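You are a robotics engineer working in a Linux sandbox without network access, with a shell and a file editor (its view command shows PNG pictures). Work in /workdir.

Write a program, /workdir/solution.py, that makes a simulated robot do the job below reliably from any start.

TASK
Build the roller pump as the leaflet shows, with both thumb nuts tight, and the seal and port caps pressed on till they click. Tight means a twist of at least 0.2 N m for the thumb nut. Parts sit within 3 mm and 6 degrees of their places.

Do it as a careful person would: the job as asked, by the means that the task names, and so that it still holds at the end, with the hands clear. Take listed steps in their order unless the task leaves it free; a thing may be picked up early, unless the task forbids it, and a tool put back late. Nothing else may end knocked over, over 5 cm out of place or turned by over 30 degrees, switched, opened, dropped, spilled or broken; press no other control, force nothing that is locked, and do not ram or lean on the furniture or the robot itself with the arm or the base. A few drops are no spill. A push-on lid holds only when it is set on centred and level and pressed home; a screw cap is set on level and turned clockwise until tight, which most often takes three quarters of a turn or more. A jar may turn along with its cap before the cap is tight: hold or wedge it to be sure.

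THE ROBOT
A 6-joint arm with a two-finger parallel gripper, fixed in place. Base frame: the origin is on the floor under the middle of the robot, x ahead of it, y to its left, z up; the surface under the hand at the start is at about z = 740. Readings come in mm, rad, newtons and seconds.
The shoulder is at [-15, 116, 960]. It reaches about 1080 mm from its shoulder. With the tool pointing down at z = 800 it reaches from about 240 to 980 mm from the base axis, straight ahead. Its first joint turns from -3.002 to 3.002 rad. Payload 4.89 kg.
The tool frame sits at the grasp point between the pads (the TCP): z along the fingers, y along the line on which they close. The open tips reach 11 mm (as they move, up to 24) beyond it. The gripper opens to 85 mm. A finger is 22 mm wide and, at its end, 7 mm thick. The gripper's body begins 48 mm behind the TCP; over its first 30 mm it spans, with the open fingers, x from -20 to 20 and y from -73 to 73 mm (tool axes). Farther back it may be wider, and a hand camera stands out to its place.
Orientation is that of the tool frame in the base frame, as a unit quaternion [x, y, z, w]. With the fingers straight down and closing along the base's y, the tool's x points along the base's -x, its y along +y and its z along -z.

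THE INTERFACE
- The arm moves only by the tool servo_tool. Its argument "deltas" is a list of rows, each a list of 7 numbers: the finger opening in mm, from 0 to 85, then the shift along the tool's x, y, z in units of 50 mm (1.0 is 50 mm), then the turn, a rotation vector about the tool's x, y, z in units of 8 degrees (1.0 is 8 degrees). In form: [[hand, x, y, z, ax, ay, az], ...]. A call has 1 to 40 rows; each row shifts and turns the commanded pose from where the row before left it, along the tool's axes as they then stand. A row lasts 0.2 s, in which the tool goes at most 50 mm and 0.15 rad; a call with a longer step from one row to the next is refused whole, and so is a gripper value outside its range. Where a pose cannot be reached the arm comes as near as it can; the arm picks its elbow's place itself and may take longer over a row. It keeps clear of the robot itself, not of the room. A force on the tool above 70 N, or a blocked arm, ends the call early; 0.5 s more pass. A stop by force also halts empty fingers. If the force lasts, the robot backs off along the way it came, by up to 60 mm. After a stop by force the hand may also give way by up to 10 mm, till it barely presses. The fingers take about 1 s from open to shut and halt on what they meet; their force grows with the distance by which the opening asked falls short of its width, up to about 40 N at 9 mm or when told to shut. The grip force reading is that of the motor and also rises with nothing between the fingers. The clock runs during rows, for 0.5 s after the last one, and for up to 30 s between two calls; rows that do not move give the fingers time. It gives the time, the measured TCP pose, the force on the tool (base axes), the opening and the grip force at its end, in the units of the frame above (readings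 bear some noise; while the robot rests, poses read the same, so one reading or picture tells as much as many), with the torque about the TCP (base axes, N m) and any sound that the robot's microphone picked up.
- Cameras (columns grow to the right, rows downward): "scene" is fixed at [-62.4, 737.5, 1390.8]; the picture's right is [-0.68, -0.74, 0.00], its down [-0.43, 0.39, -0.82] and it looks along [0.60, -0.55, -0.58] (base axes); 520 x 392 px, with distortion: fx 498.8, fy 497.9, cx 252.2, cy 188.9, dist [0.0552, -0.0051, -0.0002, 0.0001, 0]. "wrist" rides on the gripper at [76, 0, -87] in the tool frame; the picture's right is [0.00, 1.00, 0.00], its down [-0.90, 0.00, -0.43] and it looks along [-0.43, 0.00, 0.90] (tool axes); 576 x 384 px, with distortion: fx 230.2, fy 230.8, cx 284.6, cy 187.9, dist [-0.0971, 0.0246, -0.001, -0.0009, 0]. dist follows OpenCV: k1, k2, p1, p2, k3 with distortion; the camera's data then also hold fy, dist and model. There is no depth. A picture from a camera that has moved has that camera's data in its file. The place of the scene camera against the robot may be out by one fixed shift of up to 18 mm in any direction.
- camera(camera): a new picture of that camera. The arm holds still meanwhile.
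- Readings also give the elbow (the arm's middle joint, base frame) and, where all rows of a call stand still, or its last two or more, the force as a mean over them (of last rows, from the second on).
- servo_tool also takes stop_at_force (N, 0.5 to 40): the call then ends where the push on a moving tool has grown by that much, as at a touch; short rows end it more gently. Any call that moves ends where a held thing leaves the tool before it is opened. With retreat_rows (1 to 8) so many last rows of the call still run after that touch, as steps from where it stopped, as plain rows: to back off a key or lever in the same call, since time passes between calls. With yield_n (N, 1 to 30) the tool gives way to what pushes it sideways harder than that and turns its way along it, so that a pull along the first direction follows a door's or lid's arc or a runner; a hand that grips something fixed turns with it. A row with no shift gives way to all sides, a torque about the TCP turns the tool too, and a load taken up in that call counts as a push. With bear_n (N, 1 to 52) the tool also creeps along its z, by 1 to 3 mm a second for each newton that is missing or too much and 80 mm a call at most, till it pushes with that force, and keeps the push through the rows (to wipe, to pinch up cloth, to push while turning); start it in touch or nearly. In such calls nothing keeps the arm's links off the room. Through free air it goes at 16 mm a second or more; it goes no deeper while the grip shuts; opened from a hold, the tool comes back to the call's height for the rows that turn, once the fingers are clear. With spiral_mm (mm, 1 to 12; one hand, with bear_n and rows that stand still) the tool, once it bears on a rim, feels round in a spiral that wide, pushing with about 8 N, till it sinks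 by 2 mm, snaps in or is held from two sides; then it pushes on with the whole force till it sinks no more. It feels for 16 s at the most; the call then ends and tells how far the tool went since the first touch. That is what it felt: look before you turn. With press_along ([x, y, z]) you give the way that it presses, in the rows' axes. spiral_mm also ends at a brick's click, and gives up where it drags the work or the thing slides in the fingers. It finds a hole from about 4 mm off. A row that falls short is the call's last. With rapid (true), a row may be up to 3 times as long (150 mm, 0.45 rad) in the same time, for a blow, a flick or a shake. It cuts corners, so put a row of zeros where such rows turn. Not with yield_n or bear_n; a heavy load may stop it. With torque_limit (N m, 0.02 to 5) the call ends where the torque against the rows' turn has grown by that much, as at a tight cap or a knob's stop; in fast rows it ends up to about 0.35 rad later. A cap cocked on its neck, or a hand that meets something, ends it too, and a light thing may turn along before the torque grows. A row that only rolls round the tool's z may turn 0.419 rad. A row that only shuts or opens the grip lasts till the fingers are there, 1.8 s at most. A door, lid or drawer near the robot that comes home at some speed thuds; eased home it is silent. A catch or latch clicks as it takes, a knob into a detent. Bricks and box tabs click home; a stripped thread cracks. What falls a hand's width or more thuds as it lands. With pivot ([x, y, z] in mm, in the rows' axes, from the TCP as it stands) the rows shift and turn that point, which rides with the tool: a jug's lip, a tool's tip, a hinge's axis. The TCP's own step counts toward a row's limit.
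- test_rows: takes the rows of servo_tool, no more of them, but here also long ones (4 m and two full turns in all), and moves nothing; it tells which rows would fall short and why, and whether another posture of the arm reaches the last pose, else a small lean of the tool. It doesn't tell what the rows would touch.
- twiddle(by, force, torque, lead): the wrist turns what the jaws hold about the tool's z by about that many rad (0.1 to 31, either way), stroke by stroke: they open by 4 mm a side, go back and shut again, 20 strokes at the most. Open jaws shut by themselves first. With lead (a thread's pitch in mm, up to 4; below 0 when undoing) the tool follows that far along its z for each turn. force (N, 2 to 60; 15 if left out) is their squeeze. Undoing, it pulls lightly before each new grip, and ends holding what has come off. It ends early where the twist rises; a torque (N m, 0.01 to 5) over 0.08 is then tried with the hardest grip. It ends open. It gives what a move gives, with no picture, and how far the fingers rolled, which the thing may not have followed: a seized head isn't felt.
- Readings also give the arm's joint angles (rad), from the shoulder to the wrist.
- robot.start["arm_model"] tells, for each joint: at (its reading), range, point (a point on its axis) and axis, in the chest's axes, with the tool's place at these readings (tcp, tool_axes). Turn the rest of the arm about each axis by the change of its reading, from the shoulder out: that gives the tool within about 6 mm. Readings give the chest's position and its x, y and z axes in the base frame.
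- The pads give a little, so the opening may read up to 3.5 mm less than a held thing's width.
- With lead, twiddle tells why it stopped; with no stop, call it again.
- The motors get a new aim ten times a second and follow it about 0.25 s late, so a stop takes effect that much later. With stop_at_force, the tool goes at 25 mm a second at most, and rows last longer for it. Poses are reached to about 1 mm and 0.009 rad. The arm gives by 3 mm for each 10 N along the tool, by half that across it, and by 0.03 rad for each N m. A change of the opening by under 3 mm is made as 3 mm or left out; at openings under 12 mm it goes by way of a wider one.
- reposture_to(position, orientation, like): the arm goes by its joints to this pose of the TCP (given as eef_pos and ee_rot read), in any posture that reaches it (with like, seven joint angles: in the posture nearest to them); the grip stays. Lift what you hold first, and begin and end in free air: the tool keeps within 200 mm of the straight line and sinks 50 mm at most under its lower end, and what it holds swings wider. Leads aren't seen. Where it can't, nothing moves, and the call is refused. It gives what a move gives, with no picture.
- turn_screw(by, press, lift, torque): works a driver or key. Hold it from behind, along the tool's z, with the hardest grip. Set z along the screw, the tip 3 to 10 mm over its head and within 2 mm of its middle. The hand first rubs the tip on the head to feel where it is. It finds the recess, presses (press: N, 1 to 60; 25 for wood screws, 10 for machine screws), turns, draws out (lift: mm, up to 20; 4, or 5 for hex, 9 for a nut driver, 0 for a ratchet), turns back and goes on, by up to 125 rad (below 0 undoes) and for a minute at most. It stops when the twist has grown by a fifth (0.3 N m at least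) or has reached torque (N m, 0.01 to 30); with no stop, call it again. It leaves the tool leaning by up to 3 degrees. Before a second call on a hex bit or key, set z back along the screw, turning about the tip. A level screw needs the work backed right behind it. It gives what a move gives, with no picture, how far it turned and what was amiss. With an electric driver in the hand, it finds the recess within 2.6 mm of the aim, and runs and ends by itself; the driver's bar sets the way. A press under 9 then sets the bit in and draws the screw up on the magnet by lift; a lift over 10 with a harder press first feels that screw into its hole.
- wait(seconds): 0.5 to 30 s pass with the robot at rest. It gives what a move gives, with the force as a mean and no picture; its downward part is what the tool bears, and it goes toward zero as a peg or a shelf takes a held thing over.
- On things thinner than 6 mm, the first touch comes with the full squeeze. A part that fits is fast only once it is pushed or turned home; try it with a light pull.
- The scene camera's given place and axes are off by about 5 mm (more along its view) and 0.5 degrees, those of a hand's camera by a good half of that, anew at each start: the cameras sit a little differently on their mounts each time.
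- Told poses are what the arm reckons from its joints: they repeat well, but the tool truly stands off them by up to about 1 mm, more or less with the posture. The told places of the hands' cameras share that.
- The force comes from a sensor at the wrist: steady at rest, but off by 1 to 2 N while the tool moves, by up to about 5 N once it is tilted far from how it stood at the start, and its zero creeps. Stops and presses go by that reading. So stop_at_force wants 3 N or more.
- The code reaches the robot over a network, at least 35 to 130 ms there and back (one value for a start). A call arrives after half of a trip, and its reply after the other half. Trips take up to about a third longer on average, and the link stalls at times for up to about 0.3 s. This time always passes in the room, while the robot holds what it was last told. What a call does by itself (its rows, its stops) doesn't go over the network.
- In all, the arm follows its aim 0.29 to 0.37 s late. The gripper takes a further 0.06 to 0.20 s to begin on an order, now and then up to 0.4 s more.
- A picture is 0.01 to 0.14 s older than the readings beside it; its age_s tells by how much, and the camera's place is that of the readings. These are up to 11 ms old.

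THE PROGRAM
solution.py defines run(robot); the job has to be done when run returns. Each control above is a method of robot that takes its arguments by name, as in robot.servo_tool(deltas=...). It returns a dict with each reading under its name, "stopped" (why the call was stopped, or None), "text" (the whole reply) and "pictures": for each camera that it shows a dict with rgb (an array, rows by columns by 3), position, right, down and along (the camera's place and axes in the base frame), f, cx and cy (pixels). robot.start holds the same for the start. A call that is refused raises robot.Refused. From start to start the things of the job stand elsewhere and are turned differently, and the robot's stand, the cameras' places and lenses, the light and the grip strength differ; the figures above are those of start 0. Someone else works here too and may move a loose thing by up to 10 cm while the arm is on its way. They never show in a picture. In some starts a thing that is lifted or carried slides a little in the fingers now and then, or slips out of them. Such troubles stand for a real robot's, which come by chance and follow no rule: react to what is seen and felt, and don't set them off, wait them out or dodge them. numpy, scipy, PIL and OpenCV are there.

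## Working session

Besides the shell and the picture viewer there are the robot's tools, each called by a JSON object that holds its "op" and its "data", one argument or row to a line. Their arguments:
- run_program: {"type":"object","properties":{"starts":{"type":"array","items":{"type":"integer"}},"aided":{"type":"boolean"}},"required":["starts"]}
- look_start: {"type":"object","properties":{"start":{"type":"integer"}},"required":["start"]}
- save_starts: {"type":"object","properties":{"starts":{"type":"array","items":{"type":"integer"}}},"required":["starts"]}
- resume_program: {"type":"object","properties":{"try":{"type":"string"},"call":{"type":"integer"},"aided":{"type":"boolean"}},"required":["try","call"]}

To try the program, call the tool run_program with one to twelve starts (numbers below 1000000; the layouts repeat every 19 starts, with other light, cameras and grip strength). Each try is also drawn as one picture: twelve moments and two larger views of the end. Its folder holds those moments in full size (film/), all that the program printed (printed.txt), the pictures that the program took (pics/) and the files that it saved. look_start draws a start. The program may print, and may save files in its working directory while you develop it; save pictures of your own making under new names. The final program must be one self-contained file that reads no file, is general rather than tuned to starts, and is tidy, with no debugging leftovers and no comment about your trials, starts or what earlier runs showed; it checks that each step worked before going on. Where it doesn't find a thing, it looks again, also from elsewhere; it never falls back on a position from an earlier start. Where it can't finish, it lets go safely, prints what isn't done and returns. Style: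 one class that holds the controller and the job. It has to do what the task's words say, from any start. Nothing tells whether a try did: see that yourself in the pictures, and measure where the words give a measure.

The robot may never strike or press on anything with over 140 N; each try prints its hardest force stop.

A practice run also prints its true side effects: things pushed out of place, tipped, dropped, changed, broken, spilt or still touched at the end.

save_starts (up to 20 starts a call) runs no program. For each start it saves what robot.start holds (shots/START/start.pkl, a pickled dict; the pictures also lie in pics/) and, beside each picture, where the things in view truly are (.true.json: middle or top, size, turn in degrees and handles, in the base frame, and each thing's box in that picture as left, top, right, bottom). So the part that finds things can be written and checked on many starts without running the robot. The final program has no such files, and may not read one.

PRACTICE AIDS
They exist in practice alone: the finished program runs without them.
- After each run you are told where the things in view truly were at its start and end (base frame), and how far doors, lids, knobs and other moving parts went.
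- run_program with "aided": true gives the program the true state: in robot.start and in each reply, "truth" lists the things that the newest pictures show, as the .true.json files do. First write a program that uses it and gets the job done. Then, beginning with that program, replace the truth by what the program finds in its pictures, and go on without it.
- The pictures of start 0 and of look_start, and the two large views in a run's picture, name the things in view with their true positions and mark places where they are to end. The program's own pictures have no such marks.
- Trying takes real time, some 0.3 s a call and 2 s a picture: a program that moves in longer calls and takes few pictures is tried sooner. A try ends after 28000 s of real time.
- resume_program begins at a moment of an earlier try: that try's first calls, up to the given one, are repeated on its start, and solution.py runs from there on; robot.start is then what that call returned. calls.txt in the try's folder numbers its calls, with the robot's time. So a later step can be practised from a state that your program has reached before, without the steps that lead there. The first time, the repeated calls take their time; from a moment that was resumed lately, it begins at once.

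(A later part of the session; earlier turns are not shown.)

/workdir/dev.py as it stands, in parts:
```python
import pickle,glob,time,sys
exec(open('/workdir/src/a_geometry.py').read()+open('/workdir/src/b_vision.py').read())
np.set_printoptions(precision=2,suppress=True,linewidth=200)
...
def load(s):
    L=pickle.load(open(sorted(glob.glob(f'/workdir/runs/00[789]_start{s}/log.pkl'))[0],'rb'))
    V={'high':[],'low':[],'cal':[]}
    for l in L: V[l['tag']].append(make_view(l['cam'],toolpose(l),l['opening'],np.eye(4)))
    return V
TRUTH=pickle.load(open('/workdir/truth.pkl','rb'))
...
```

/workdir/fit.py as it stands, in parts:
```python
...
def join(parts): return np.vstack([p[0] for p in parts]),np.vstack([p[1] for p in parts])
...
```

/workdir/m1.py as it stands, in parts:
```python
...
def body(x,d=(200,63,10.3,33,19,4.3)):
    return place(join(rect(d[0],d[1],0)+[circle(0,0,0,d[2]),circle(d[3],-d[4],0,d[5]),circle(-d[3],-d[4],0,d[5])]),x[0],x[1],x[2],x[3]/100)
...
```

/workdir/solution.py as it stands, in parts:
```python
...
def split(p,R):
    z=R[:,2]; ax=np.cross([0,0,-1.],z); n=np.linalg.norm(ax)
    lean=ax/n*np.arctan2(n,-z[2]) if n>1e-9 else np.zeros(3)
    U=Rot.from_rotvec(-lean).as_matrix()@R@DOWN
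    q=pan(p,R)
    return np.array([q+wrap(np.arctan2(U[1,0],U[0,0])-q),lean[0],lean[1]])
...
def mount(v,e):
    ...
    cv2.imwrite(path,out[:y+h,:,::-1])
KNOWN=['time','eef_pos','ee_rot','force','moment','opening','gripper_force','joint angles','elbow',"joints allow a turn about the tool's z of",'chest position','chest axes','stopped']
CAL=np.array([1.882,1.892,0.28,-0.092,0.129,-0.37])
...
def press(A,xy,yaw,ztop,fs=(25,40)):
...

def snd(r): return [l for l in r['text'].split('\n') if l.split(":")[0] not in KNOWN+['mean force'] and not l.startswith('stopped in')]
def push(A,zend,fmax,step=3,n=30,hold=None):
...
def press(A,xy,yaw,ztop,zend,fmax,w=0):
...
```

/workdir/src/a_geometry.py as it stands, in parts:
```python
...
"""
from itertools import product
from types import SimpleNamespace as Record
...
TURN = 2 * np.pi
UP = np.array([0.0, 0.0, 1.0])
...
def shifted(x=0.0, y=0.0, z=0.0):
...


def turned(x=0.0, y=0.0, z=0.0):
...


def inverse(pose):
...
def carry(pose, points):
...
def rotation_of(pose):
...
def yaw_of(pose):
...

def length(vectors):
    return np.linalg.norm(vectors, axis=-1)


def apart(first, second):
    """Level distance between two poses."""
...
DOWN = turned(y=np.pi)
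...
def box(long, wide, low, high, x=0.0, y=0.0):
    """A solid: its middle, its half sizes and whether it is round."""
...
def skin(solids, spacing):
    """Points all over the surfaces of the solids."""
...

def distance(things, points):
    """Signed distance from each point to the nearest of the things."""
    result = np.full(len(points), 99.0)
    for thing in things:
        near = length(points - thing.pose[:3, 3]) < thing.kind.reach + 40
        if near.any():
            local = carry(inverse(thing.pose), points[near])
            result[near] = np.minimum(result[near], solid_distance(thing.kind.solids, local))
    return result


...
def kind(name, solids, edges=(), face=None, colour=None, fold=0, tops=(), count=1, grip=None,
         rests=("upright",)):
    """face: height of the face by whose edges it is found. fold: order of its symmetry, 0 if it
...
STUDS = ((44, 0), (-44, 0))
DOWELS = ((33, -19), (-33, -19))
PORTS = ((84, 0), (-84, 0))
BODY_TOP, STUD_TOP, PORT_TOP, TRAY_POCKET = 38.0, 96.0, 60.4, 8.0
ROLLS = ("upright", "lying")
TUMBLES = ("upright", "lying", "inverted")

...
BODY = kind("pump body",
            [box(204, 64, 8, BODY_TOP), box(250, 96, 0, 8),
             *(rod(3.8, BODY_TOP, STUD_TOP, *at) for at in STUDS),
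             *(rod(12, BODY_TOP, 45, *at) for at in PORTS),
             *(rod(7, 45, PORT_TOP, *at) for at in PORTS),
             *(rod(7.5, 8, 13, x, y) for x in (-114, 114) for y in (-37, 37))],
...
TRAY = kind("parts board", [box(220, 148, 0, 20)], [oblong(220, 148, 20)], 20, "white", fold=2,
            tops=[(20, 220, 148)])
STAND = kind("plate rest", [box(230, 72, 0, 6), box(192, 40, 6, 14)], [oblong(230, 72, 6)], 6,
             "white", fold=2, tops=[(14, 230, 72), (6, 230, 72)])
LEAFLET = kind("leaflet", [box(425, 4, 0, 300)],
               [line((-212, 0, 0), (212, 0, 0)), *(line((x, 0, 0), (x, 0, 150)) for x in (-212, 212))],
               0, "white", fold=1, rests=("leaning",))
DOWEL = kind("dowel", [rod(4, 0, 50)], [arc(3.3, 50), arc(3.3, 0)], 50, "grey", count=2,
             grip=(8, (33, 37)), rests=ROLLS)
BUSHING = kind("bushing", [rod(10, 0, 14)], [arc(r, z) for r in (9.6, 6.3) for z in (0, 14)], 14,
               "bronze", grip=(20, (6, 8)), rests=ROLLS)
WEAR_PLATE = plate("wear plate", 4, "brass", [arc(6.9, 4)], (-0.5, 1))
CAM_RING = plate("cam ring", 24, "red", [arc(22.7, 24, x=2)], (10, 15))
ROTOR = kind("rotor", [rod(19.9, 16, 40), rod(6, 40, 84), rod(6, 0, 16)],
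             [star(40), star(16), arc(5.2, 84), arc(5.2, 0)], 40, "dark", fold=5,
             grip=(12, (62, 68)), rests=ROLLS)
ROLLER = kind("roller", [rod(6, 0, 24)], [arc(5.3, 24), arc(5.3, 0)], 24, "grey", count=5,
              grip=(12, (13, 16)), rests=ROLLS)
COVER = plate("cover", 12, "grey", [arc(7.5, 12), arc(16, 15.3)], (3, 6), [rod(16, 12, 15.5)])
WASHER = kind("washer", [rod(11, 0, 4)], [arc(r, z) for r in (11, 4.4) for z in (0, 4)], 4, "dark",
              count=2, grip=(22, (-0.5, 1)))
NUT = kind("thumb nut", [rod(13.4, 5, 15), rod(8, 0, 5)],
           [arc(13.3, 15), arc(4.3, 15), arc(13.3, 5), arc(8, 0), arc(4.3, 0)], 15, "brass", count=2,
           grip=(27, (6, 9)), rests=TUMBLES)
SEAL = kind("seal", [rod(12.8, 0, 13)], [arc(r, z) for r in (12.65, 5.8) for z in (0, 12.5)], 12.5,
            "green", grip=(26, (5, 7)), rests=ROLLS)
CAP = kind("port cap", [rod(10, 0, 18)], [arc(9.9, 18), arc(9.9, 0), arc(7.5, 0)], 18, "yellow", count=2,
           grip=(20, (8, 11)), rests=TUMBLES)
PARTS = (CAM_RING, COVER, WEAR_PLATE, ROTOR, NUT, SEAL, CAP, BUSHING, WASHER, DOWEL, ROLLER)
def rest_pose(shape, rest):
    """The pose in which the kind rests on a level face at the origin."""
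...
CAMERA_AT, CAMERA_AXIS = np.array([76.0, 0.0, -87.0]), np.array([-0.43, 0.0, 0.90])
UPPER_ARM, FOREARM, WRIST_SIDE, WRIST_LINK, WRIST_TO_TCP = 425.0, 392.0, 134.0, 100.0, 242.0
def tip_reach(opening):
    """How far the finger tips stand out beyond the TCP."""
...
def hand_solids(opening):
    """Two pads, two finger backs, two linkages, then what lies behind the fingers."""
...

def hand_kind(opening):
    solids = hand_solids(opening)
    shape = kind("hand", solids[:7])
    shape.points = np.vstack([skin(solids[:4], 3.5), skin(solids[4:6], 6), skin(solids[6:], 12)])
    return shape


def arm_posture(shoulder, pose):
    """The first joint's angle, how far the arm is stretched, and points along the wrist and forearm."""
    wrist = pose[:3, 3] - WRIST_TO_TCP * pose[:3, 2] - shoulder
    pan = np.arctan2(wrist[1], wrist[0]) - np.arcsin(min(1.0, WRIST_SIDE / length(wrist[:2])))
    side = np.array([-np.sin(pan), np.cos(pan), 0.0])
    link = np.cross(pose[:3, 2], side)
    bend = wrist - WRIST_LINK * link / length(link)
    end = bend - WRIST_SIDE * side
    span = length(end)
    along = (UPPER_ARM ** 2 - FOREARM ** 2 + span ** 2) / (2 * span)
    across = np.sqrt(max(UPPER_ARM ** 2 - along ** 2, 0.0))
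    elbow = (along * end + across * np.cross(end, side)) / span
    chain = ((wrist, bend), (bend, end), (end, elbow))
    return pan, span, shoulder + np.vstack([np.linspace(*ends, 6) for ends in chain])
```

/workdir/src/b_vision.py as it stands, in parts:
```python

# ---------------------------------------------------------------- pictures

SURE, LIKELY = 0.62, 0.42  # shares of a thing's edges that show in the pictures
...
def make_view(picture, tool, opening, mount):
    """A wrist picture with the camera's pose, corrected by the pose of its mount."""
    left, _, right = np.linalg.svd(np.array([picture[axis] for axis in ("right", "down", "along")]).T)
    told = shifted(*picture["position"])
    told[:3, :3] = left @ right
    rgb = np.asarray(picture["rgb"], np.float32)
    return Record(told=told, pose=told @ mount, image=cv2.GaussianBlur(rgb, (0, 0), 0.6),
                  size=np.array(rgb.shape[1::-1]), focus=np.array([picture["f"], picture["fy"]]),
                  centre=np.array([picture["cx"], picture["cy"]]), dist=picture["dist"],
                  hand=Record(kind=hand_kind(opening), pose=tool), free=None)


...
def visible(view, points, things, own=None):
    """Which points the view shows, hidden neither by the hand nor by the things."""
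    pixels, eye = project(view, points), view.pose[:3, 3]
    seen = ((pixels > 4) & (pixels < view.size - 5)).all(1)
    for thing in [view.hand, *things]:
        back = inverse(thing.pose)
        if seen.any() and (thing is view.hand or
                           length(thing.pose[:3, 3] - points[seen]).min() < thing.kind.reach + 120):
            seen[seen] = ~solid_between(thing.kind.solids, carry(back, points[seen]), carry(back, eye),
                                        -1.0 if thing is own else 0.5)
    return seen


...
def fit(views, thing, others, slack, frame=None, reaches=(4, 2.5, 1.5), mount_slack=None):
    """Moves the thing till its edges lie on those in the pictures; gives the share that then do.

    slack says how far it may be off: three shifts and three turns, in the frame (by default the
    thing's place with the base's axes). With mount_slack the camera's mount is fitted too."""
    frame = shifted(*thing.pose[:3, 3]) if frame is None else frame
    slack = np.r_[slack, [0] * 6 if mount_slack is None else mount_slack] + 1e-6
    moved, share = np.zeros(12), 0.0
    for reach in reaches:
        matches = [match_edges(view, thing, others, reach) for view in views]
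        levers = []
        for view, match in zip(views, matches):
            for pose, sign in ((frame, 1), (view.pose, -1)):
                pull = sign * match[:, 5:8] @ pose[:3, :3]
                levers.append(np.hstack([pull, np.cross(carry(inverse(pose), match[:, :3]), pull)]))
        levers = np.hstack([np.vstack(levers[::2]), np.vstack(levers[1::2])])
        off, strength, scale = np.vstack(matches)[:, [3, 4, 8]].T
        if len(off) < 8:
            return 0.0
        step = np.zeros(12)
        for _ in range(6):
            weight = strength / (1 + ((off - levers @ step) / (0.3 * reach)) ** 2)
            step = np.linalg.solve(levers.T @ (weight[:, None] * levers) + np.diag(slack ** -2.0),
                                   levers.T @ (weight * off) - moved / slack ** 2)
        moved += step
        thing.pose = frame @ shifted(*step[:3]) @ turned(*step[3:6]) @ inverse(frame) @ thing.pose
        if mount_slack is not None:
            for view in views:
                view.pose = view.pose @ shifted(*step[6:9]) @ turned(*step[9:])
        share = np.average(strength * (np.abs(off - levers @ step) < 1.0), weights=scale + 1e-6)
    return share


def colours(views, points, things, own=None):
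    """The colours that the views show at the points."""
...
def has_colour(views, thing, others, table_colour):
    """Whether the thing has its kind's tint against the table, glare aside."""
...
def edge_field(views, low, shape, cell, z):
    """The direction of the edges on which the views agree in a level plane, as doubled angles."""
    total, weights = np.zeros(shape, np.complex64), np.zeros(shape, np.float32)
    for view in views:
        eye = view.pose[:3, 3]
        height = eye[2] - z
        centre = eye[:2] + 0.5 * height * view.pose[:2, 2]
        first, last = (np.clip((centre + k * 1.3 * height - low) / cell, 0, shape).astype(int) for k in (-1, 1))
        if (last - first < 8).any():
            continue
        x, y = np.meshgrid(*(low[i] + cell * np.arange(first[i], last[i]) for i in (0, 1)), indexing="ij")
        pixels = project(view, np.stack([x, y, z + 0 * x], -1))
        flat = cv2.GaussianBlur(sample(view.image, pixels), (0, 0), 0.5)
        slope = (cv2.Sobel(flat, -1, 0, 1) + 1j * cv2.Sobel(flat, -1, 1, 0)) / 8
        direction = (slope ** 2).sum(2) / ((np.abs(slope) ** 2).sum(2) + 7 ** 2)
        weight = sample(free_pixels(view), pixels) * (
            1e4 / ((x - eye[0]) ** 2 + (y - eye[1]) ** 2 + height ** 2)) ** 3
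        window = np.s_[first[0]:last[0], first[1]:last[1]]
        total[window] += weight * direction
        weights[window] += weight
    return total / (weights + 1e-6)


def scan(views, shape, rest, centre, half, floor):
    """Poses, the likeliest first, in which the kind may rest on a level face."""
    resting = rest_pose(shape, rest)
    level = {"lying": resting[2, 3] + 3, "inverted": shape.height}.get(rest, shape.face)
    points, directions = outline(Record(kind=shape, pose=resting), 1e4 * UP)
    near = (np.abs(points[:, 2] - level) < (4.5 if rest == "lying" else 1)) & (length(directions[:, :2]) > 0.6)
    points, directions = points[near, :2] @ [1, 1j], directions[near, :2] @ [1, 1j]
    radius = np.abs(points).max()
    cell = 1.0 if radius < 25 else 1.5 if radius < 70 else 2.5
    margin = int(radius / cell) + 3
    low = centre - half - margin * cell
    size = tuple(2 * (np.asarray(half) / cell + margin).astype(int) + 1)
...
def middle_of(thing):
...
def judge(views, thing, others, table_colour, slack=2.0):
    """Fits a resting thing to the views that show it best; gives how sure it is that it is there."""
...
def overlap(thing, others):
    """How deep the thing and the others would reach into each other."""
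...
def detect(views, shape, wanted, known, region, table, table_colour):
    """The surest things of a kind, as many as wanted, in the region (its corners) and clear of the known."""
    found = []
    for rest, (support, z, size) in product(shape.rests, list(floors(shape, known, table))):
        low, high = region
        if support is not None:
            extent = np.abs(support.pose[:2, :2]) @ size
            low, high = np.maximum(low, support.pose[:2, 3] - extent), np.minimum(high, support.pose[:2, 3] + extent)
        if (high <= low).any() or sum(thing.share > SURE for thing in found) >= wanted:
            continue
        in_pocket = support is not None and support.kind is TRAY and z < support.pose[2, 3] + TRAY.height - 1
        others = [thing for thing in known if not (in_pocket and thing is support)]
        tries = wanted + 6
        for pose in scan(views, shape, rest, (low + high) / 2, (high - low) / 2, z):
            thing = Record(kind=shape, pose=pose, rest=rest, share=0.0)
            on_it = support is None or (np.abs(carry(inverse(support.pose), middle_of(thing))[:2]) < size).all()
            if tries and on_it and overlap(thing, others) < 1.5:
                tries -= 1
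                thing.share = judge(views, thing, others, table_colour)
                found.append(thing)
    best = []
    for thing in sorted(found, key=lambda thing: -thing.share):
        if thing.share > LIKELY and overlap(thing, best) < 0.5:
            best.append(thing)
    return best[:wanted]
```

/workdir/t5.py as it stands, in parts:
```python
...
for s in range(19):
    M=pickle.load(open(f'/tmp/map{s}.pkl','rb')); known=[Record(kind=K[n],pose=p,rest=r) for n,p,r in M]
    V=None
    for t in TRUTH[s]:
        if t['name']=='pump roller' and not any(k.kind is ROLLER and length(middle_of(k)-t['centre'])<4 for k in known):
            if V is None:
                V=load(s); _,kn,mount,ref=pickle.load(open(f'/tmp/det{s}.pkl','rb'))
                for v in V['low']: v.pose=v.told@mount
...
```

View /workdir/v/a.png

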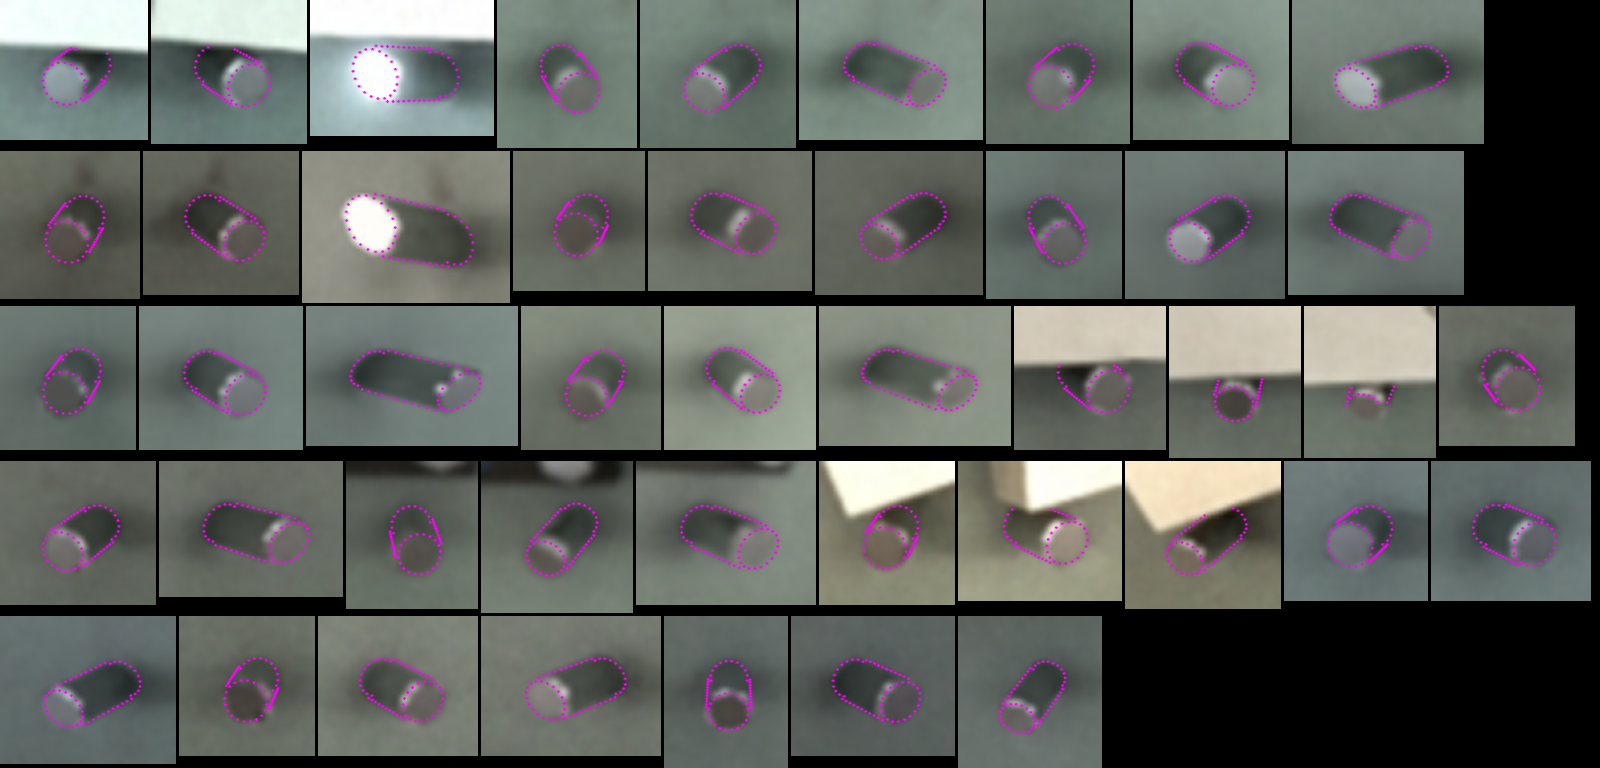

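```bash
cd /workdir && cat > t6.py <<'EOF'
from dev import *
import dev
K={k.name:k for k in (*PARTS,BODY,TRAY,STAND,LEAFLET)}
src=open('src/b_vision.py').read()
for fl,pw in ((7,3),(4,3),(2.5,3),(4,1.5)):
    exec(src.replace('+ 7 ** 2',f'+ {fl} ** 2').replace(')) ** 3',f')) ** {pw}').replace('+ 1e-6)\n\n\ndef scan','+ 1e-7)\n\n\ndef scan'),dev.__dict__)
    out=[]
    for s in (0,1,5,9,12,13,15):
        M=pickle.load(open(f'/tmp/map{s}.pkl','rb')); known=[Record(kind=K[n],pose=p,rest=r) for n,p,r in M if n!='roller' and r!='lying']
        V=load(s); _,kn,mount,ref=pickle.load(open(f'/tmp/det{s}.pkl','rb'))
        for v in V['low']: v.pose=v.told@mount
        b=kn[0][:2,3]; C=dev.scan(V['low'],ROLLER,'upright',b+[30,-70],np.array([300,630.]),740)
        C=[P for P in C if overlap(Record(kind=ROLLER,pose=P),known)<1.5]
        C2=[P for P in C if carry(inverse(known[3].pose),P[:3,3])[1]<0 or abs(carry(inverse(known[3].pose),P[:3,3])[0])>230]
        r=[[next((i for i,P in enumerate(c) if length(P[:2,3]-t['centre'][:2])<3),-1) for t in TRUTH[s] if t['name']=='pump roller' and t['centre'][2]==752] for c in (C,C2)]
        out.append(f'{s}:{r[0]}>{r[1]}')
    print(fl,pw,' '.join(out).replace(', ',','))
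EOF
python3 t6.py
```

```text
7 3 0:[2,0,10,1]>[2,0,3,1] 1:[23,11,0,1,2]>[8,3,0,1,2] 5:[2,38,1,0]>[2,6,1,0] 9:[11,1,2,0,24]>[5,1,2,0,7] 12:[19,7,50,0]>[2,1,5,0] 13:[0,3,19,1,2]>[0,3,4,1,2] 15:[1,0,9]>[1,0,2]
4 3 0:[1,0,11,2]>[1,0,3,2] 1:[17,10,0,1,2]>[5,3,0,1,2] 5:[1,13,2,0]>[1,3,2,0] 9:[7,0,2,1,10]>[4,0,2,1,6] 12:[14,7,35,0]>[2,1,4,0] 13:[0,3,16,1,2]>[0,3,4,1,2] 15:[0,1,6]>[0,1,2]
2.5 3 0:[1,0,11,2]>[1,0,3,2] 1:[12,8,0,1,2]>[4,3,0,1,2] 5:[1,10,2,0]>[1,3,2,0] 9:[5,0,2,1,6]>[4,0,2,1,5] 12:[15,8,28,0]>[3,1,4,0] 13:[0,3,15,1,2]>[0,3,4,1,2] 15:[0,1,5]>[0,1,3]
4 1.5 0:[1,0,12,2]>[1,0,3,2] 1:[13,7,0,1,2]>[5,3,0,1,2] 5:[1,-1,2,0]>[1,-1,2,0] 9:[4,0,2,1,7]>[4,0,2,1,6] 12:[12,4,40,1]>[2,1,5,0] 13:[0,2,15,1,3]>[0,2,4,1,3] 15:[1,0,5]>[1,0,2]
```

```bash
cd /workdir && python3 - <<'EOF'
s=open('src/b_vision.py').read()
s=s.replace('+ 7 ** 2','+ 3.5 ** 2').replace('tries = wanted + 6','tries = wanted + 8')
s=s.replace("""        off, strength, scale = np.vstack(matches)[:, [3, 4, 8]].T
""","""        matches = np.vstack(matches)
        off, strength = matches[:, 3], matches[:, 4]
""")
s=s.replace("""        share = np.average(strength * (np.abs(off - levers @ step) < 1.0), weights=scale + 1e-6)
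    return share
""","""    hits = strength * (np.abs(off - levers @ step) < 1.0)
    normals = matches[:, 5:7] / (length(matches[:, 5:7]) + 1e-9)[:, None] * np.sqrt(matches[:, 8:])
    shown, expected = normals.T @ (hits[:, None] * normals), normals.T @ normals + np.eye(2)
    return np.sqrt(max(np.linalg.det(shown), 0) / np.linalg.det(expected))
""").replace("moved, share = np.zeros(12), 0.0","moved = np.zeros(12)")
s=s.replace("thing.share = judge(views, thing, others, table_colour)\n                found","thing.share = judge(views, thing, known, table_colour)\n                found")
open('src/b_vision.py','w').write(s)
g=open('src/a_geometry.py').read()
g=g.replace("[box(425, 4, 0, 300)]","[box(425, 4, 0, 300), box(425, 260, 0, 300, y=134)]")
open('src/a_geometry.py','w').write(g)
EOF
python3 t3.py 0 1 2 3 4 5 6 7 8 9 > /tmp/o1 & python3 t3.py 10 11 12 13 14 15 16 17 18 > /tmp/o2; wait; cat /tmp/o1 /tmp/o2
```

```text
0 12s roller upright 0.67 ok [623. 442. 752.]
1 14s rotor lying 0.46 ok [726. 219. 759.] | dowel upright 0.68 ok [691. 514. 773.]
2 17s roller lying 0.59 ok [777. 134. 746.]
3 13s roller lying 0.70 ok [795. 349. 746.]
4 11s 
5 19s rotor upright 0.60 ok [505. 497. 781.] | washer upright 0.66 ok [ 524. -109.  756.] | dowel upright 0.65 ok [668. 584. 773.] | roller upright 0.59 ok [833. 278. 751.]
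6 12s roller upright 0.63 ok [669. 317. 759.]
7 12s 
8 12s 
9 11s 
10 18s roller upright 0.67 ok [696. 603. 751.] | roller upright 0.60 ok [471. 549. 751.]
11 12s rotor upright 0.68 ok [810. 472. 782.] | dowel upright 0.62 ok [650. 514. 773.]
12 16s roller upright 0.58 ok [851. 427. 751.]
13 16s rotor upright 0.65 ok [664. 469. 781.] | dowel upright 0.64 ok [799. 463. 773.] | roller upright 0.61 ok [922. 209. 751.]
14 12s dowel upright 0.66 ok [724. 579. 773.]
15 16s roller lying 0.77 ok [832.  90. 746.] | roller upright 0.59 ok [876. 245. 752.]
16 12s dowel upright 0.66 ok [650. 562. 773.]
17 12s roller upright 0.67 ok [615. 203. 760.]
18 14s roller lying 0.66 ok [739. 325. 746.]
```

```bash
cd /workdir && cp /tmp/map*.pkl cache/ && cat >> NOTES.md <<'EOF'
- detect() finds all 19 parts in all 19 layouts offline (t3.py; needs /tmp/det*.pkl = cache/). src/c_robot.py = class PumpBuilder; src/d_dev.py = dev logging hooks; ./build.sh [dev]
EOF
python3 - <<'EOF'
g=open('src/a_geometry.py').read()
a=g.index('def hand_kind(')
g=g[:a]+'''@lru_cache
def hand_kind(opening):
    solids = hand_solids(opening)
    shape = kind("hand", solids[:7])
    shape.points = np.vstack([skin(solids[:4], 4), skin(solids[4:6], 7), skin(solids[6:], 14)])
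    return shape


def posture(shoulder, pose):
    """How the arm stands to reach the pose: its first and last joints, its stretch and its links."""
    wrist = pose[:3, 3] - WRIST_TO_TCP * pose[:3, 2] - shoulder
    pan = np.arctan2(wrist[1], wrist[0]) - np.arcsin(min(1.0, WRIST_SIDE / length(wrist[:2])))
    side = np.array([-np.sin(pan), np.cos(pan), 0.0])
    link = np.cross(pose[:3, 2], side)
    link /= length(link)
    unrolled = pose.copy()
    unrolled[:3, 0], unrolled[:3, 1] = -link, np.cross(link, pose[:3, 2])
    bend = wrist - WRIST_LINK * link
    end = bend - WRIST_SIDE * side
    span = length(end)
    along = (UPPER_ARM ** 2 - FOREARM ** 2 + span ** 2) / (2 * span)
    across = np.sqrt(max(UPPER_ARM ** 2 - along ** 2, 0.0))
    elbow = (along * end + across * np.cross(end, side)) / span
    roll = yaw_of(inverse(unrolled) @ pose)
    return Record(pan=pan, roll=roll, unrolled=unrolled, span=span,
                  reachable=230 < span < UPPER_ARM + FOREARM - 10 and abs(roll) < 2.95,
                  links=shoulder + np.linspace([wrist, bend, end], [bend, end, elbow], 6).reshape(-1, 3))


def between(shoulder, start, goal, shares):
    """Poses on the straight way from start to goal, on which the last joint turns evenly."""
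    first, last = posture(shoulder, start).roll, posture(shoulder, goal).roll
    poses = []
    for share in shares:
        pose = start + share * (goal - start)
        pose[:3, 2] /= length(pose[:3, 2])
        pose[:3, :2] = np.linalg.svd(pose[:3, 2:])[0][:, 1:]
        poses.append(posture(shoulder, pose).unrolled @ turned(z=first + share * (last - first)))
    return poses
'''
g=g.replace("from itertools import product","from functools import lru_cache\nfrom itertools import product")
g=g.replace("""        pose[:3, :2] = np.linalg.svd(pose[:3, 2:])[0][:, 1:]
""","")
g=g.replace("""    roll = yaw_of(inverse(unrolled) @ pose)
""","""    roll = np.arctan2(*(pose[:3, 0] @ unrolled[:3, 1::-1]))
""")
g=g.replace("""def length(vectors):""","""def pose_of(reading):
    pose = shifted(*reading["eef_pos"])
    pose[:3, :3] = Rotation.from_quat(reading["ee_rot"]).as_matrix()
    return pose


def length(vectors):""")
open('src/a_geometry.py','w').write(g)
s=open('src/b_vision.py').read()
s=s.replace("hand=Record(kind=hand_kind(opening), pose=tool)","hand=Record(kind=hand_kind(round(opening)), pose=tool)")
s=s.replace("-1.0 if thing is own else 0.5)","-1.0 if thing is own else 0.5 if thing is view.hand else -0.6)")
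open('src/b_vision.py','w').write(s)
EOF
cat > src/c_robot.py <<'EOF'


# ---------------------------------------------------------------- the job

def step(shape, at, foot, entry, release, leeway, probe, force=0, clicks=False):
    """One part to put in, in the body's frame. foot: its height when home. entry: the height at which
    its foot first meets something. release: that at which it is let go, or up to leeway higher.
    probe: where its top is felt and pressed (x, y, height, opening). force: the hardest press."""
    return Record(kind=shape, at=at, foot=foot, entry=entry, release=release, leeway=leeway,
                  probe=probe, force=force, clicks=clicks)


LEAFLET_STEPS = (
    *(step(DOWEL, at, 24, BODY_TOP, 30, 6.5, (*at, 74, 0), 62) for at in DOWELS),
    step(BUSHING, (0, 0), 24, BODY_TOP, 33, 3.5, (0, 0, BODY_TOP, 0), 62),
    step(WEAR_PLATE, (0, 0), 38, STUD_TOP, 38, 3, (0, 18, 42, 0)),
    step(CAM_RING, (0, 0), 42, STUD_TOP, 42, 3, (24, 19, 66, 0)),
    step(ROTOR, (0, 0), 26, 66, 26, 3, (0, 0, 110, 0)),
    *(step(ROLLER, pocket, 42, 66, 54, 6, None) for pocket in (0, 1, 4, 2, 3)),
    step(COVER, (0, 0), 66, 110, 66, 3, (27, 18, 78, 0)),
    *(step(WASHER, at, 78, STUD_TOP, 78, 4, (*at, 82, 12)) for at in STUDS),
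    *(step(NUT, at, 82, STUD_TOP, 86, 7, (*at, 97, 0)) for at in STUDS),
    step(SEAL, (0, 0), 78.6, 110, 79, 4, (0, 0, 91.6, 16), 58, clicks=True),
    *(step(CAP, at, 45.2, PORT_TOP, 46, 5, (*at, 63.2, 0), 58, clicks=True) for at in PORTS))
THREAD_PITCH, NUT_TORQUE = 1.25, 0.35
ATTEMPTS = 7


class PumpBuilder:
    """Drives the arm and does the job. A step that goes amiss raises RuntimeError and is tried anew."""

    def __init__(self, robot):
        self.robot = robot
        self.shoulder = np.add(robot.start["chest position"], robot.start["arm_model"]["point"][0])
        self.reading, self.tool = robot.start, pose_of(robot.start)
        self.aim, self.hand = self.tool.copy(), min(85.0, robot.start["opening"])
        self.mount = np.eye(4)
        self.table, self.table_colour = 740.0, None
        self.body = self.held = None
        self.fixed, self.loose, self.last_seen = [], [], {}

    # ------------------------------------------------------------ moving

    def read(self, reply):
        self.reading, self.tool = reply, pose_of(reply)
        if self.held:
            self.held.thing.pose = self.tool @ self.held.offset
            if reply["opening"] < self.held.width - 4:
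                thing, self.held = self.held.thing, None
                self.aim = self.tool.copy()
                self.last_seen[thing.kind.name] = middle_of(thing)[:2]
                raise RuntimeError(f"the {thing.kind.name} slipped out of the fingers")

    def follow(self, poses, **options):
        """Sends the tool through the poses, one a row; tells whether it got to the last."""
        for first in range(0, len(poses), 40):
            part = poses[first:first + 40]
            steps = [inverse(before) @ after for before, after in zip([self.aim, *part], part)]
            rows = [[self.hand, *(each[:3, 3] / 50), *(rotation_of(each) / np.radians(8))] for each in steps]
            self.aim = part[-1]
            self.read(self.robot.servo_tool(deltas=np.array(rows).tolist(), **options))
            if self.reading["stopped"]:
                return False
        return True

    def route(self, corners, stride):
        """Rows through the corners, eased at each."""
        poses = []
        for start, goal in zip(corners, corners[1:]):
            samples = between(self.shoulder, start, goal, np.linspace(0, 1, 9))
            turn = 8 * max(length(rotation_of(inverse(a) @ b)) for a, b in zip(samples, samples[1:]))
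            rows = max(length(goal[:3, 3] - start[:3, 3]) / stride, turn / 0.12)
            if rows > 0.002:
                count = int(np.ceil(rows)) + 2
                pace = np.minimum(3, np.minimum(np.arange(count) + 1, count - np.arange(count)))
                poses += between(self.shoulder, start, goal, np.cumsum(pace) / pace.sum())
        return poses + [corners[-1]]

    def move(self, *corners, stride=15):
        """Moves through free air."""
        for _ in range(3):
            arrived = self.follow(self.route([self.aim, *corners], stride))
            miss = inverse(self.aim) @ self.tool
            if arrived and length(miss[:3, 3]) < 2.5 and length(rotation_of(miss)) < 0.018:
                self.aim = between(self.shoulder, self.aim, self.tool, [0.3])[0]
                return
            self.aim, corners = self.tool.copy(), corners[-1:]
            if not arrived:
                break
        raise RuntimeError(f"the arm didn't get there: {self.reading['stopped']}")

    def settle(self, goal, point):
        """Works the play out of the joints, till a point of the tool stands right over its goal."""
        for _ in range(4):
            twist = rotation_of(goal @ inverse(self.tool))
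            twist *= 0.7 * (length(twist) > 0.008)
            miss = carry(goal, point) - carry(self.tool, point)
            if length(miss[:2]) < 0.4 and not twist.any():
                break
            pivot = shifted(*carry(self.aim, point))
            self.follow([shifted(*miss[:2]) @ pivot @ turned(*twist) @ inverse(pivot) @ self.aim] * 2)

    def feel_along(self, way, force, stride=3.0):
        """Goes this way till the tool meets something; tells whether it did."""
        start, count = self.aim, int(length(way) / stride) + 1
        if self.follow([shifted(*way * (i + 1) / count) @ start for i in range(count)], stop_at_force=force):
            return False
        self.aim = shifted(*way * ((self.tool[:3, 3] - start[:3, 3]) @ way) / (way @ way)) @ start
        return True

    def rise(self, height):
        self.move(shifted(z=height) @ self.aim, stride=10)

    def set_hand(self, opening):
        self.hand = opening
        self.follow([self.aim])

    def tip_height(self):
        return self.tool[2, 3] - tip_reach(self.reading["opening"]) - self.table

    # ------------------------------------------------------------ keeping clear

    def gaps(self, poses, opening, things=None, load=None):
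        """How far the hand and the arm stay from everything at these poses; None if out of reach."""
        things = self.fixed + self.loose if things is None else things
        postures = [posture(self.shoulder, pose) for pose in poses]
        if not all(each.reachable for each in postures):
            return None
        points = hand_kind(round(opening)).points
        points = points if load is None else np.vstack([points, load])
        hand, links = np.vstack([carry(pose, points) for pose in poses]), np.vstack([p.links for p in postures])
        return np.r_[np.minimum(distance(things, hand), hand[:, 2] - self.table),
                     np.minimum(distance(things, links, 99), links[:, 2] - self.table) - 58]

    def best_pose(self, choices, opening, least, back_off=0, things=None):
        """Of (pose, label) pairs the one with most room and little turning, or None if none has room."""
        best, roll = (np.inf, None), posture(self.shoulder, self.tool).roll
        for pose, label in choices:
            poses = [shifted(z=z) @ pose for z in (2, 17, 35)]
            poses += [pose @ shifted(z=-back_off * share) for share in (0.4, 1) if back_off]
            gaps = self.gaps(poses, opening, things)
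            if gaps is not None and gaps.min() > least:
                stance = posture(self.shoulder, pose)
                cost = ((9 - gaps).clip(0) ** 2).sum() + 30 * abs(stance.roll - roll) + 40 * abs(stance.roll)
                cost += 3 * max(0, stance.span - 760)
                best = min(best, (cost, (pose, label)), key=lambda entry: entry[0])
        return best[1]

    def travel(self, goal, opening=None):
        """Goes up, across and down to the goal, as low as is safe. Empty fingers take the opening."""
        load = carry(self.held.offset, skin(self.held.thing.kind.solids, 6)) if self.held else None
        width = self.held.width if self.held else max(self.hand, self.hand if opening is None else opening)
        lowest = carry(self.tool, np.vstack([[0, 0, 25], *([] if load is None else [load])]))[:, 2].min()
        floor = self.table + 100 + self.tool[2, 3] - lowest
        height = max(self.aim[2, 3], goal[2, 3], floor if apart(self.aim, goal) > 40 else 0)
        for extra, inward in sorted(product(range(0, 200, 15), (0, 60, 130)), key=sum):
            ends = [shifted(z=height + extra - pose[2, 3]) @ pose for pose in (self.aim, goal)]
            drawn = [shifted(*inward * (self.shoulder - end[:3, 3])[:2] / length((self.shoulder - end[:3, 3])[:2]))
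                     @ end for end in ends]
            corners = [ends[0], *(drawn if inward else []), ends[1]]
            gaps = self.gaps(self.route(corners, 45)[2:-3] or corners, width, load=load)
            if gaps is not None and gaps.min() > 9:
                if opening is not None and opening != self.hand:
                    self.move(corners[0], stride=30)
                    self.hand = opening
                self.move(*corners, goal, stride=30 if self.held else 45)
                return
        raise RuntimeError("no free way there")

    # ------------------------------------------------------------ looking

    def photo(self):
        picture = self.robot.camera(camera="wrist")["pictures"]["wrist"]
        return make_view(picture, self.tool, self.reading["opening"], self.mount)

    def look_at(self, spot, away=245, yaws=(0, 0.8, -0.8), leans=(0, 0.25, 0.5)):
        """A picture of the spot from the first pose that has room; a list, empty if none has."""
        sight = carry(turned(y=-0.26), UP)
        for lean, yaw in product(leans, yaws):
            pose = turned(z=yaw) @ turned(y=-lean) @ DOWN
            pose = shifted(*(spot - carry(pose, CAMERA_AT + away * sight))) @ pose
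            gaps = self.gaps([pose], 0)
            if gaps is not None and gaps.min() > 15 and posture(self.shoulder, pose).span < 795:
                self.travel(pose, 0)
                return [self.photo()]
        return []

    def find_large(self, views, shape, centre, half):
        """The best fitting fixture of a kind in the pictures, or None."""
        things = [Record(kind=shape, pose=pose, rest=shape.rests[0])
                  for pose in scan(views, shape, shape.rests[0], centre, half, self.table)[:6]]
        for thing in things:
            thing.share = fit(views, thing, [], [5, 5, 0, 0, 0, 0.05], reaches=(6, 4, 2.5, 2))
            thing.share *= has_colour(views, thing, [], self.table_colour)
        best = max(things, key=lambda thing: thing.share, default=None)
        return best if best and best.share > 0.3 else None

    def get_bearings(self):
        """Finds the pump body and the fixtures from high up, and calibrates the camera on the body."""
        views, centre, half = [], self.shoulder[:2] + [680, 100], np.array([400, 720])
        for radii, angles in (((480, 720), (0.75, 0.15, -0.45)), ((380, 620), (-0.75, -0.15, 0.45, 1.0))):
            for row, radius in enumerate(radii):
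                for angle in angles[::-1 if row else 1]:
                    place = self.shoulder[:2] + radius * np.array([np.cos(angle), np.sin(angle)])
                    self.hand = 0
                    self.move(shifted(*place, self.table + 310) @ DOWN, stride=45)
                    views.append(self.photo())
            self.table_colour = np.median(np.vstack([view.image[150:210, 150:420] for view in views]), (0, 1))
            self.body = self.find_large(views, BODY, centre, half)
            if self.body:
                break
        else:
            raise RuntimeError("the pump body is nowhere to be seen")
        behind = self.body.pose[:2, 3] + [210, 0], np.array([150, 450])
        self.fixed = [thing for thing in (self.body, self.find_large(views, LEAFLET, *behind)) if thing]
        self.calibrate()
        for view in views:
            view.pose = view.told @ self.mount
        self.fixed += filter(None, (self.find_large(views, shape, centre, half) for shape in (TRAY, STAND)))

    def calibrate(self):
        """Fits the body and the camera's mount to pictures from all round, and feels the body's height."""
        top, views = carry(self.body.pose, [0, 0, BODY_TOP]), []
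        for yaw, away, lean in ((0, 240, 0.35), (-0.8, 280, 0), (-1.6, 220, 0), (-2.3, 200, 0),
                                (0, 200, 0), (0.8, 280, 0), (2.3, 200, 0), (1.6, 220, 0)):
            views += self.look_at(top, away, (yaw,), (lean, 0.3))
        slack, mount_slack = [5, 5, 2, 0, 0, 0.05], [4, 4, 3, 0.01, 0.01, 0.01]
        if fit(views, self.body, [], slack, None, (8, 6, 4, 2.5, 1.5), mount_slack) < SURE:
            raise RuntimeError("the pump body doesn't show clearly")
        self.table = self.body.pose[2, 3]
        self.table += self.feel_top(0, 20, BODY_TOP, 0) - BODY_TOP
        self.rise(30)
        self.body.pose[2, 3], slack[2] = self.table, 0
        fit(views, self.body, [], slack, None, (2.5, 1.5, 1.5), mount_slack)
        self.mount = inverse(views[0].told) @ views[0].pose
        around = carry(self.body.pose, [(x, y, 0) for x in range(-300, 300, 10) for y in range(-200, 100, 10)])
        self.table_colour = np.median(colours(views, around, self.fixed), 0)

    def survey(self, spots):
        """Looks at these spots of the table and takes stock of the loose parts there anew."""
        spots = [spot for spot in spots if distance(self.fixed[1:2], np.array([[*spot, self.table]]))[0] > -30]
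        views = [view for spot in spots for view in self.look_at(np.r_[spot, self.table])]
        if not views:
            return
        region = np.min(spots, 0) - 110, np.max(spots, 0) + 130
        for thing in [thing for thing in self.loose if (np.clip(middle_of(thing)[:2], *region) == middle_of(thing)[:2]).all()]:
            self.forget(thing)
        for shape in PARTS:
            known = self.fixed + self.loose
            wanted = shape.count - sum(thing.kind is shape for thing in known)
            if wanted:
                self.loose += detect(views, shape, wanted, known, region, self.table, self.table_colour)

    def survey_round(self, centre, ahead, aside):
        self.survey([centre + [x, y] for row, x in enumerate(ahead) for y in aside[::-1 if row % 2 else 1]])

    def survey_table(self, wide=False):
        if wide:
            self.survey_round(self.body.pose[:2, 3], (-230, -100, 50, 200, 330), range(620, -800, -170))
        else:
            self.survey_round(self.body.pose[:2, 3], (-185, -25, 135), range(450, -601, -175))

    def forget(self, thing):
        self.last_seen[thing.kind.name] = middle_of(thing)[:2]
        self.loose = [other for other in self.loose if other is not thing]

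    def find(self, shape, doubtful):
        """A loose part of the kind. It is looked for where it was last seen, then ever more widely."""
        searches = [self.survey_table, lambda: self.survey_table(wide=True)]
        if shape.name in self.last_seen:
            near = self.last_seen[shape.name]
            searches.insert(0, lambda: self.survey_round(near, (-75, 75), (-130, 0, 130)))
        for search in [None, *searches[doubtful:]]:
            if search:
                search()
            found = [thing for thing in self.loose if thing.kind is shape]
            if found:
                return max(found, key=lambda thing: thing.share)
        raise LookupError(f"the {shape.name} is nowhere to be seen")

    # ------------------------------------------------------------ taking and putting down

    def grips(self, thing):
        """Sets of ways to take the thing, the handiest first: (tool pose, thing pose) pairs and a width."""
        shape, (width, heights) = thing.kind, thing.kind.grip
        if thing.rest == "lying":
            width, along = (39, 36) if shape is ROTOR else (width, max(16, shape.height / 2))
            ends = [thing.pose] + [thing.pose @ shifted(z=shape.height) @ turned(x=np.pi)] * (
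                shape.rests is ROLLS and shape is not ROTOR)
            depth = min(shape.solids[0, 3] - 1.5, 11)
            for lean, side in ((0.87, 1), (0.78, 1), (0.7, -1), (0, 1)):
                poses = []
                for pose in ends:
                    at = carry(pose, [0, 0, along if lean else shape.solids[0, 2]]) - depth * UP
                    frame = shifted(*at) @ turned(z=np.arctan2(-pose[1, 2], -pose[0, 2])) @ turned(y=-lean) @ DOWN
                    frame = frame @ shifted(-11 * bool(lean), 0, -tip_reach(width))
                    poses += [(frame @ turned(z=turn), pose) for turn in ((0, np.pi) if not lean else
                                                                          (0,) if side > 0 else (np.pi,))]
                yield poses, width
            return
        yaws = yaw_of(thing.pose) + np.linspace(0, TURN, 2 if shape.fold == 1 else 30, False)
        offsets = ((5, -5),) if shape is ROLLER else ((0,), (4, -4))
        ways = [(0, height, each) for each in offsets for height in heights]
        ways += [(lean, max(heights[0], 6), (5 * np.sign(lean),)) for lean in (0.3, -0.3, 0.5, -0.5, 0.7, -0.7)]
        foot = thing.pose[:3, 3]
        if thing.rest == "inverted":
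            ways, foot = [(lean, 9.5, (0,)) for lean in (0.78, -0.78)], foot - shape.height * UP
        for lean, height, each in ways:
            yield [(shifted(*(foot + height * UP)) @ turned(z=yaw) @ turned(y=-lean) @ DOWN
                    @ shifted(-offset, 0, -tip_reach(width)), thing.pose) for yaw in yaws for offset in each], width

    def plan_grip(self, thing):
        """The handiest grip with room round it: the tool's pose, the width and the opening; or None."""
        for least in (2.9, 1.4):
            for choices, width in self.grips(thing):
                for opening in (width + 16, width + 10, width + 7):
                    lower = shifted(z=tip_reach(width) - tip_reach(opening))
                    best = self.best_pose([(tool @ lower, pose) for tool, pose in choices], opening, least, 45)
                    if best:
                        thing.pose = best[1]
                        return best[0] @ inverse(lower), width, opening
        return None

    def confirm(self, thing, view):
        """Fits the thing to a close picture; it is forgotten if it isn't there."""
        others = [other for other in self.fixed + self.loose if other is not thing]
        before = thing.pose
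        thing.share = judge([view], thing, others, self.table_colour, slack=3)
        if thing.share < LIKELY:
            thing.pose = before
            self.forget(thing)
            raise RuntimeError(f"the {thing.kind.name} isn't where it was")

    def pick(self, thing, tool, width, opening):
        grip = inverse(thing.pose) @ tool
        self.travel(tool @ shifted(z=-45), opening)
        self.confirm(thing, self.photo())
        tool = thing.pose @ grip
        self.move(tool @ shifted(z=-30))
        self.settle(tool @ shifted(z=-30), [0, 0, 24])
        self.feel_along(tool[:3, 2] * (tool[:3, 2] @ (tool[:3, 3] - self.tool[:3, 3])), 7, 5)
        if length(tool[:3, 3] - self.tool[:3, 3]) < 3.5:
            self.set_hand(0)
        if self.hand or abs(self.reading["opening"] - width) > 2.5:
            self.set_hand(opening)
            self.move(tool @ shifted(z=-45))
            self.forget(thing)
            raise RuntimeError(f"the fingers missed the {thing.kind.name}")
        offset = inverse(self.tool) @ thing.pose
        axis = offset[:3, 1 if thing.kind.fold == 1 else 2]
        square = np.sign(axis[1]) * np.array([0, 1, 0]) if thing.kind.fold == 1 else axis * [1, 0, 1]
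        pivot = shifted(*carry(offset, [0, 0, thing.kind.solids[0, 2]]))
        offset = shifted(y=-pivot[1, 3]) @ pivot @ turned(*np.cross(axis, square)) @ inverse(pivot) @ offset
        self.forget(thing)
        self.held = Record(thing=thing, offset=offset, width=self.reading["opening"], rest=thing.rest)
        self.held.seen = self.see_held(self.photo())
        self.rise(20)

    def see_held(self, view):
        """The pose in the hand that the picture gives for the held thing, and how well it fits."""
        thing = Record(kind=self.held.thing.kind, pose=self.tool @ self.held.offset)
        slack = [3, 0.5, 3, 0.02, 0.1, 0.02] if thing.kind.fold == 1 else [2, 0.3, 2, 0, 0.05, 0]
        share = fit([view], thing, self.fixed, slack, self.tool @ shifted(z=18), (6, 4, 2.5, 1.5, 1.5))
        return inverse(self.tool) @ thing.pose, share

    def check_held(self, view):
        """Takes into account how the held thing has slid since it was taken."""
        (before, share_before), (now, share) = self.held.seen, self.see_held(view)
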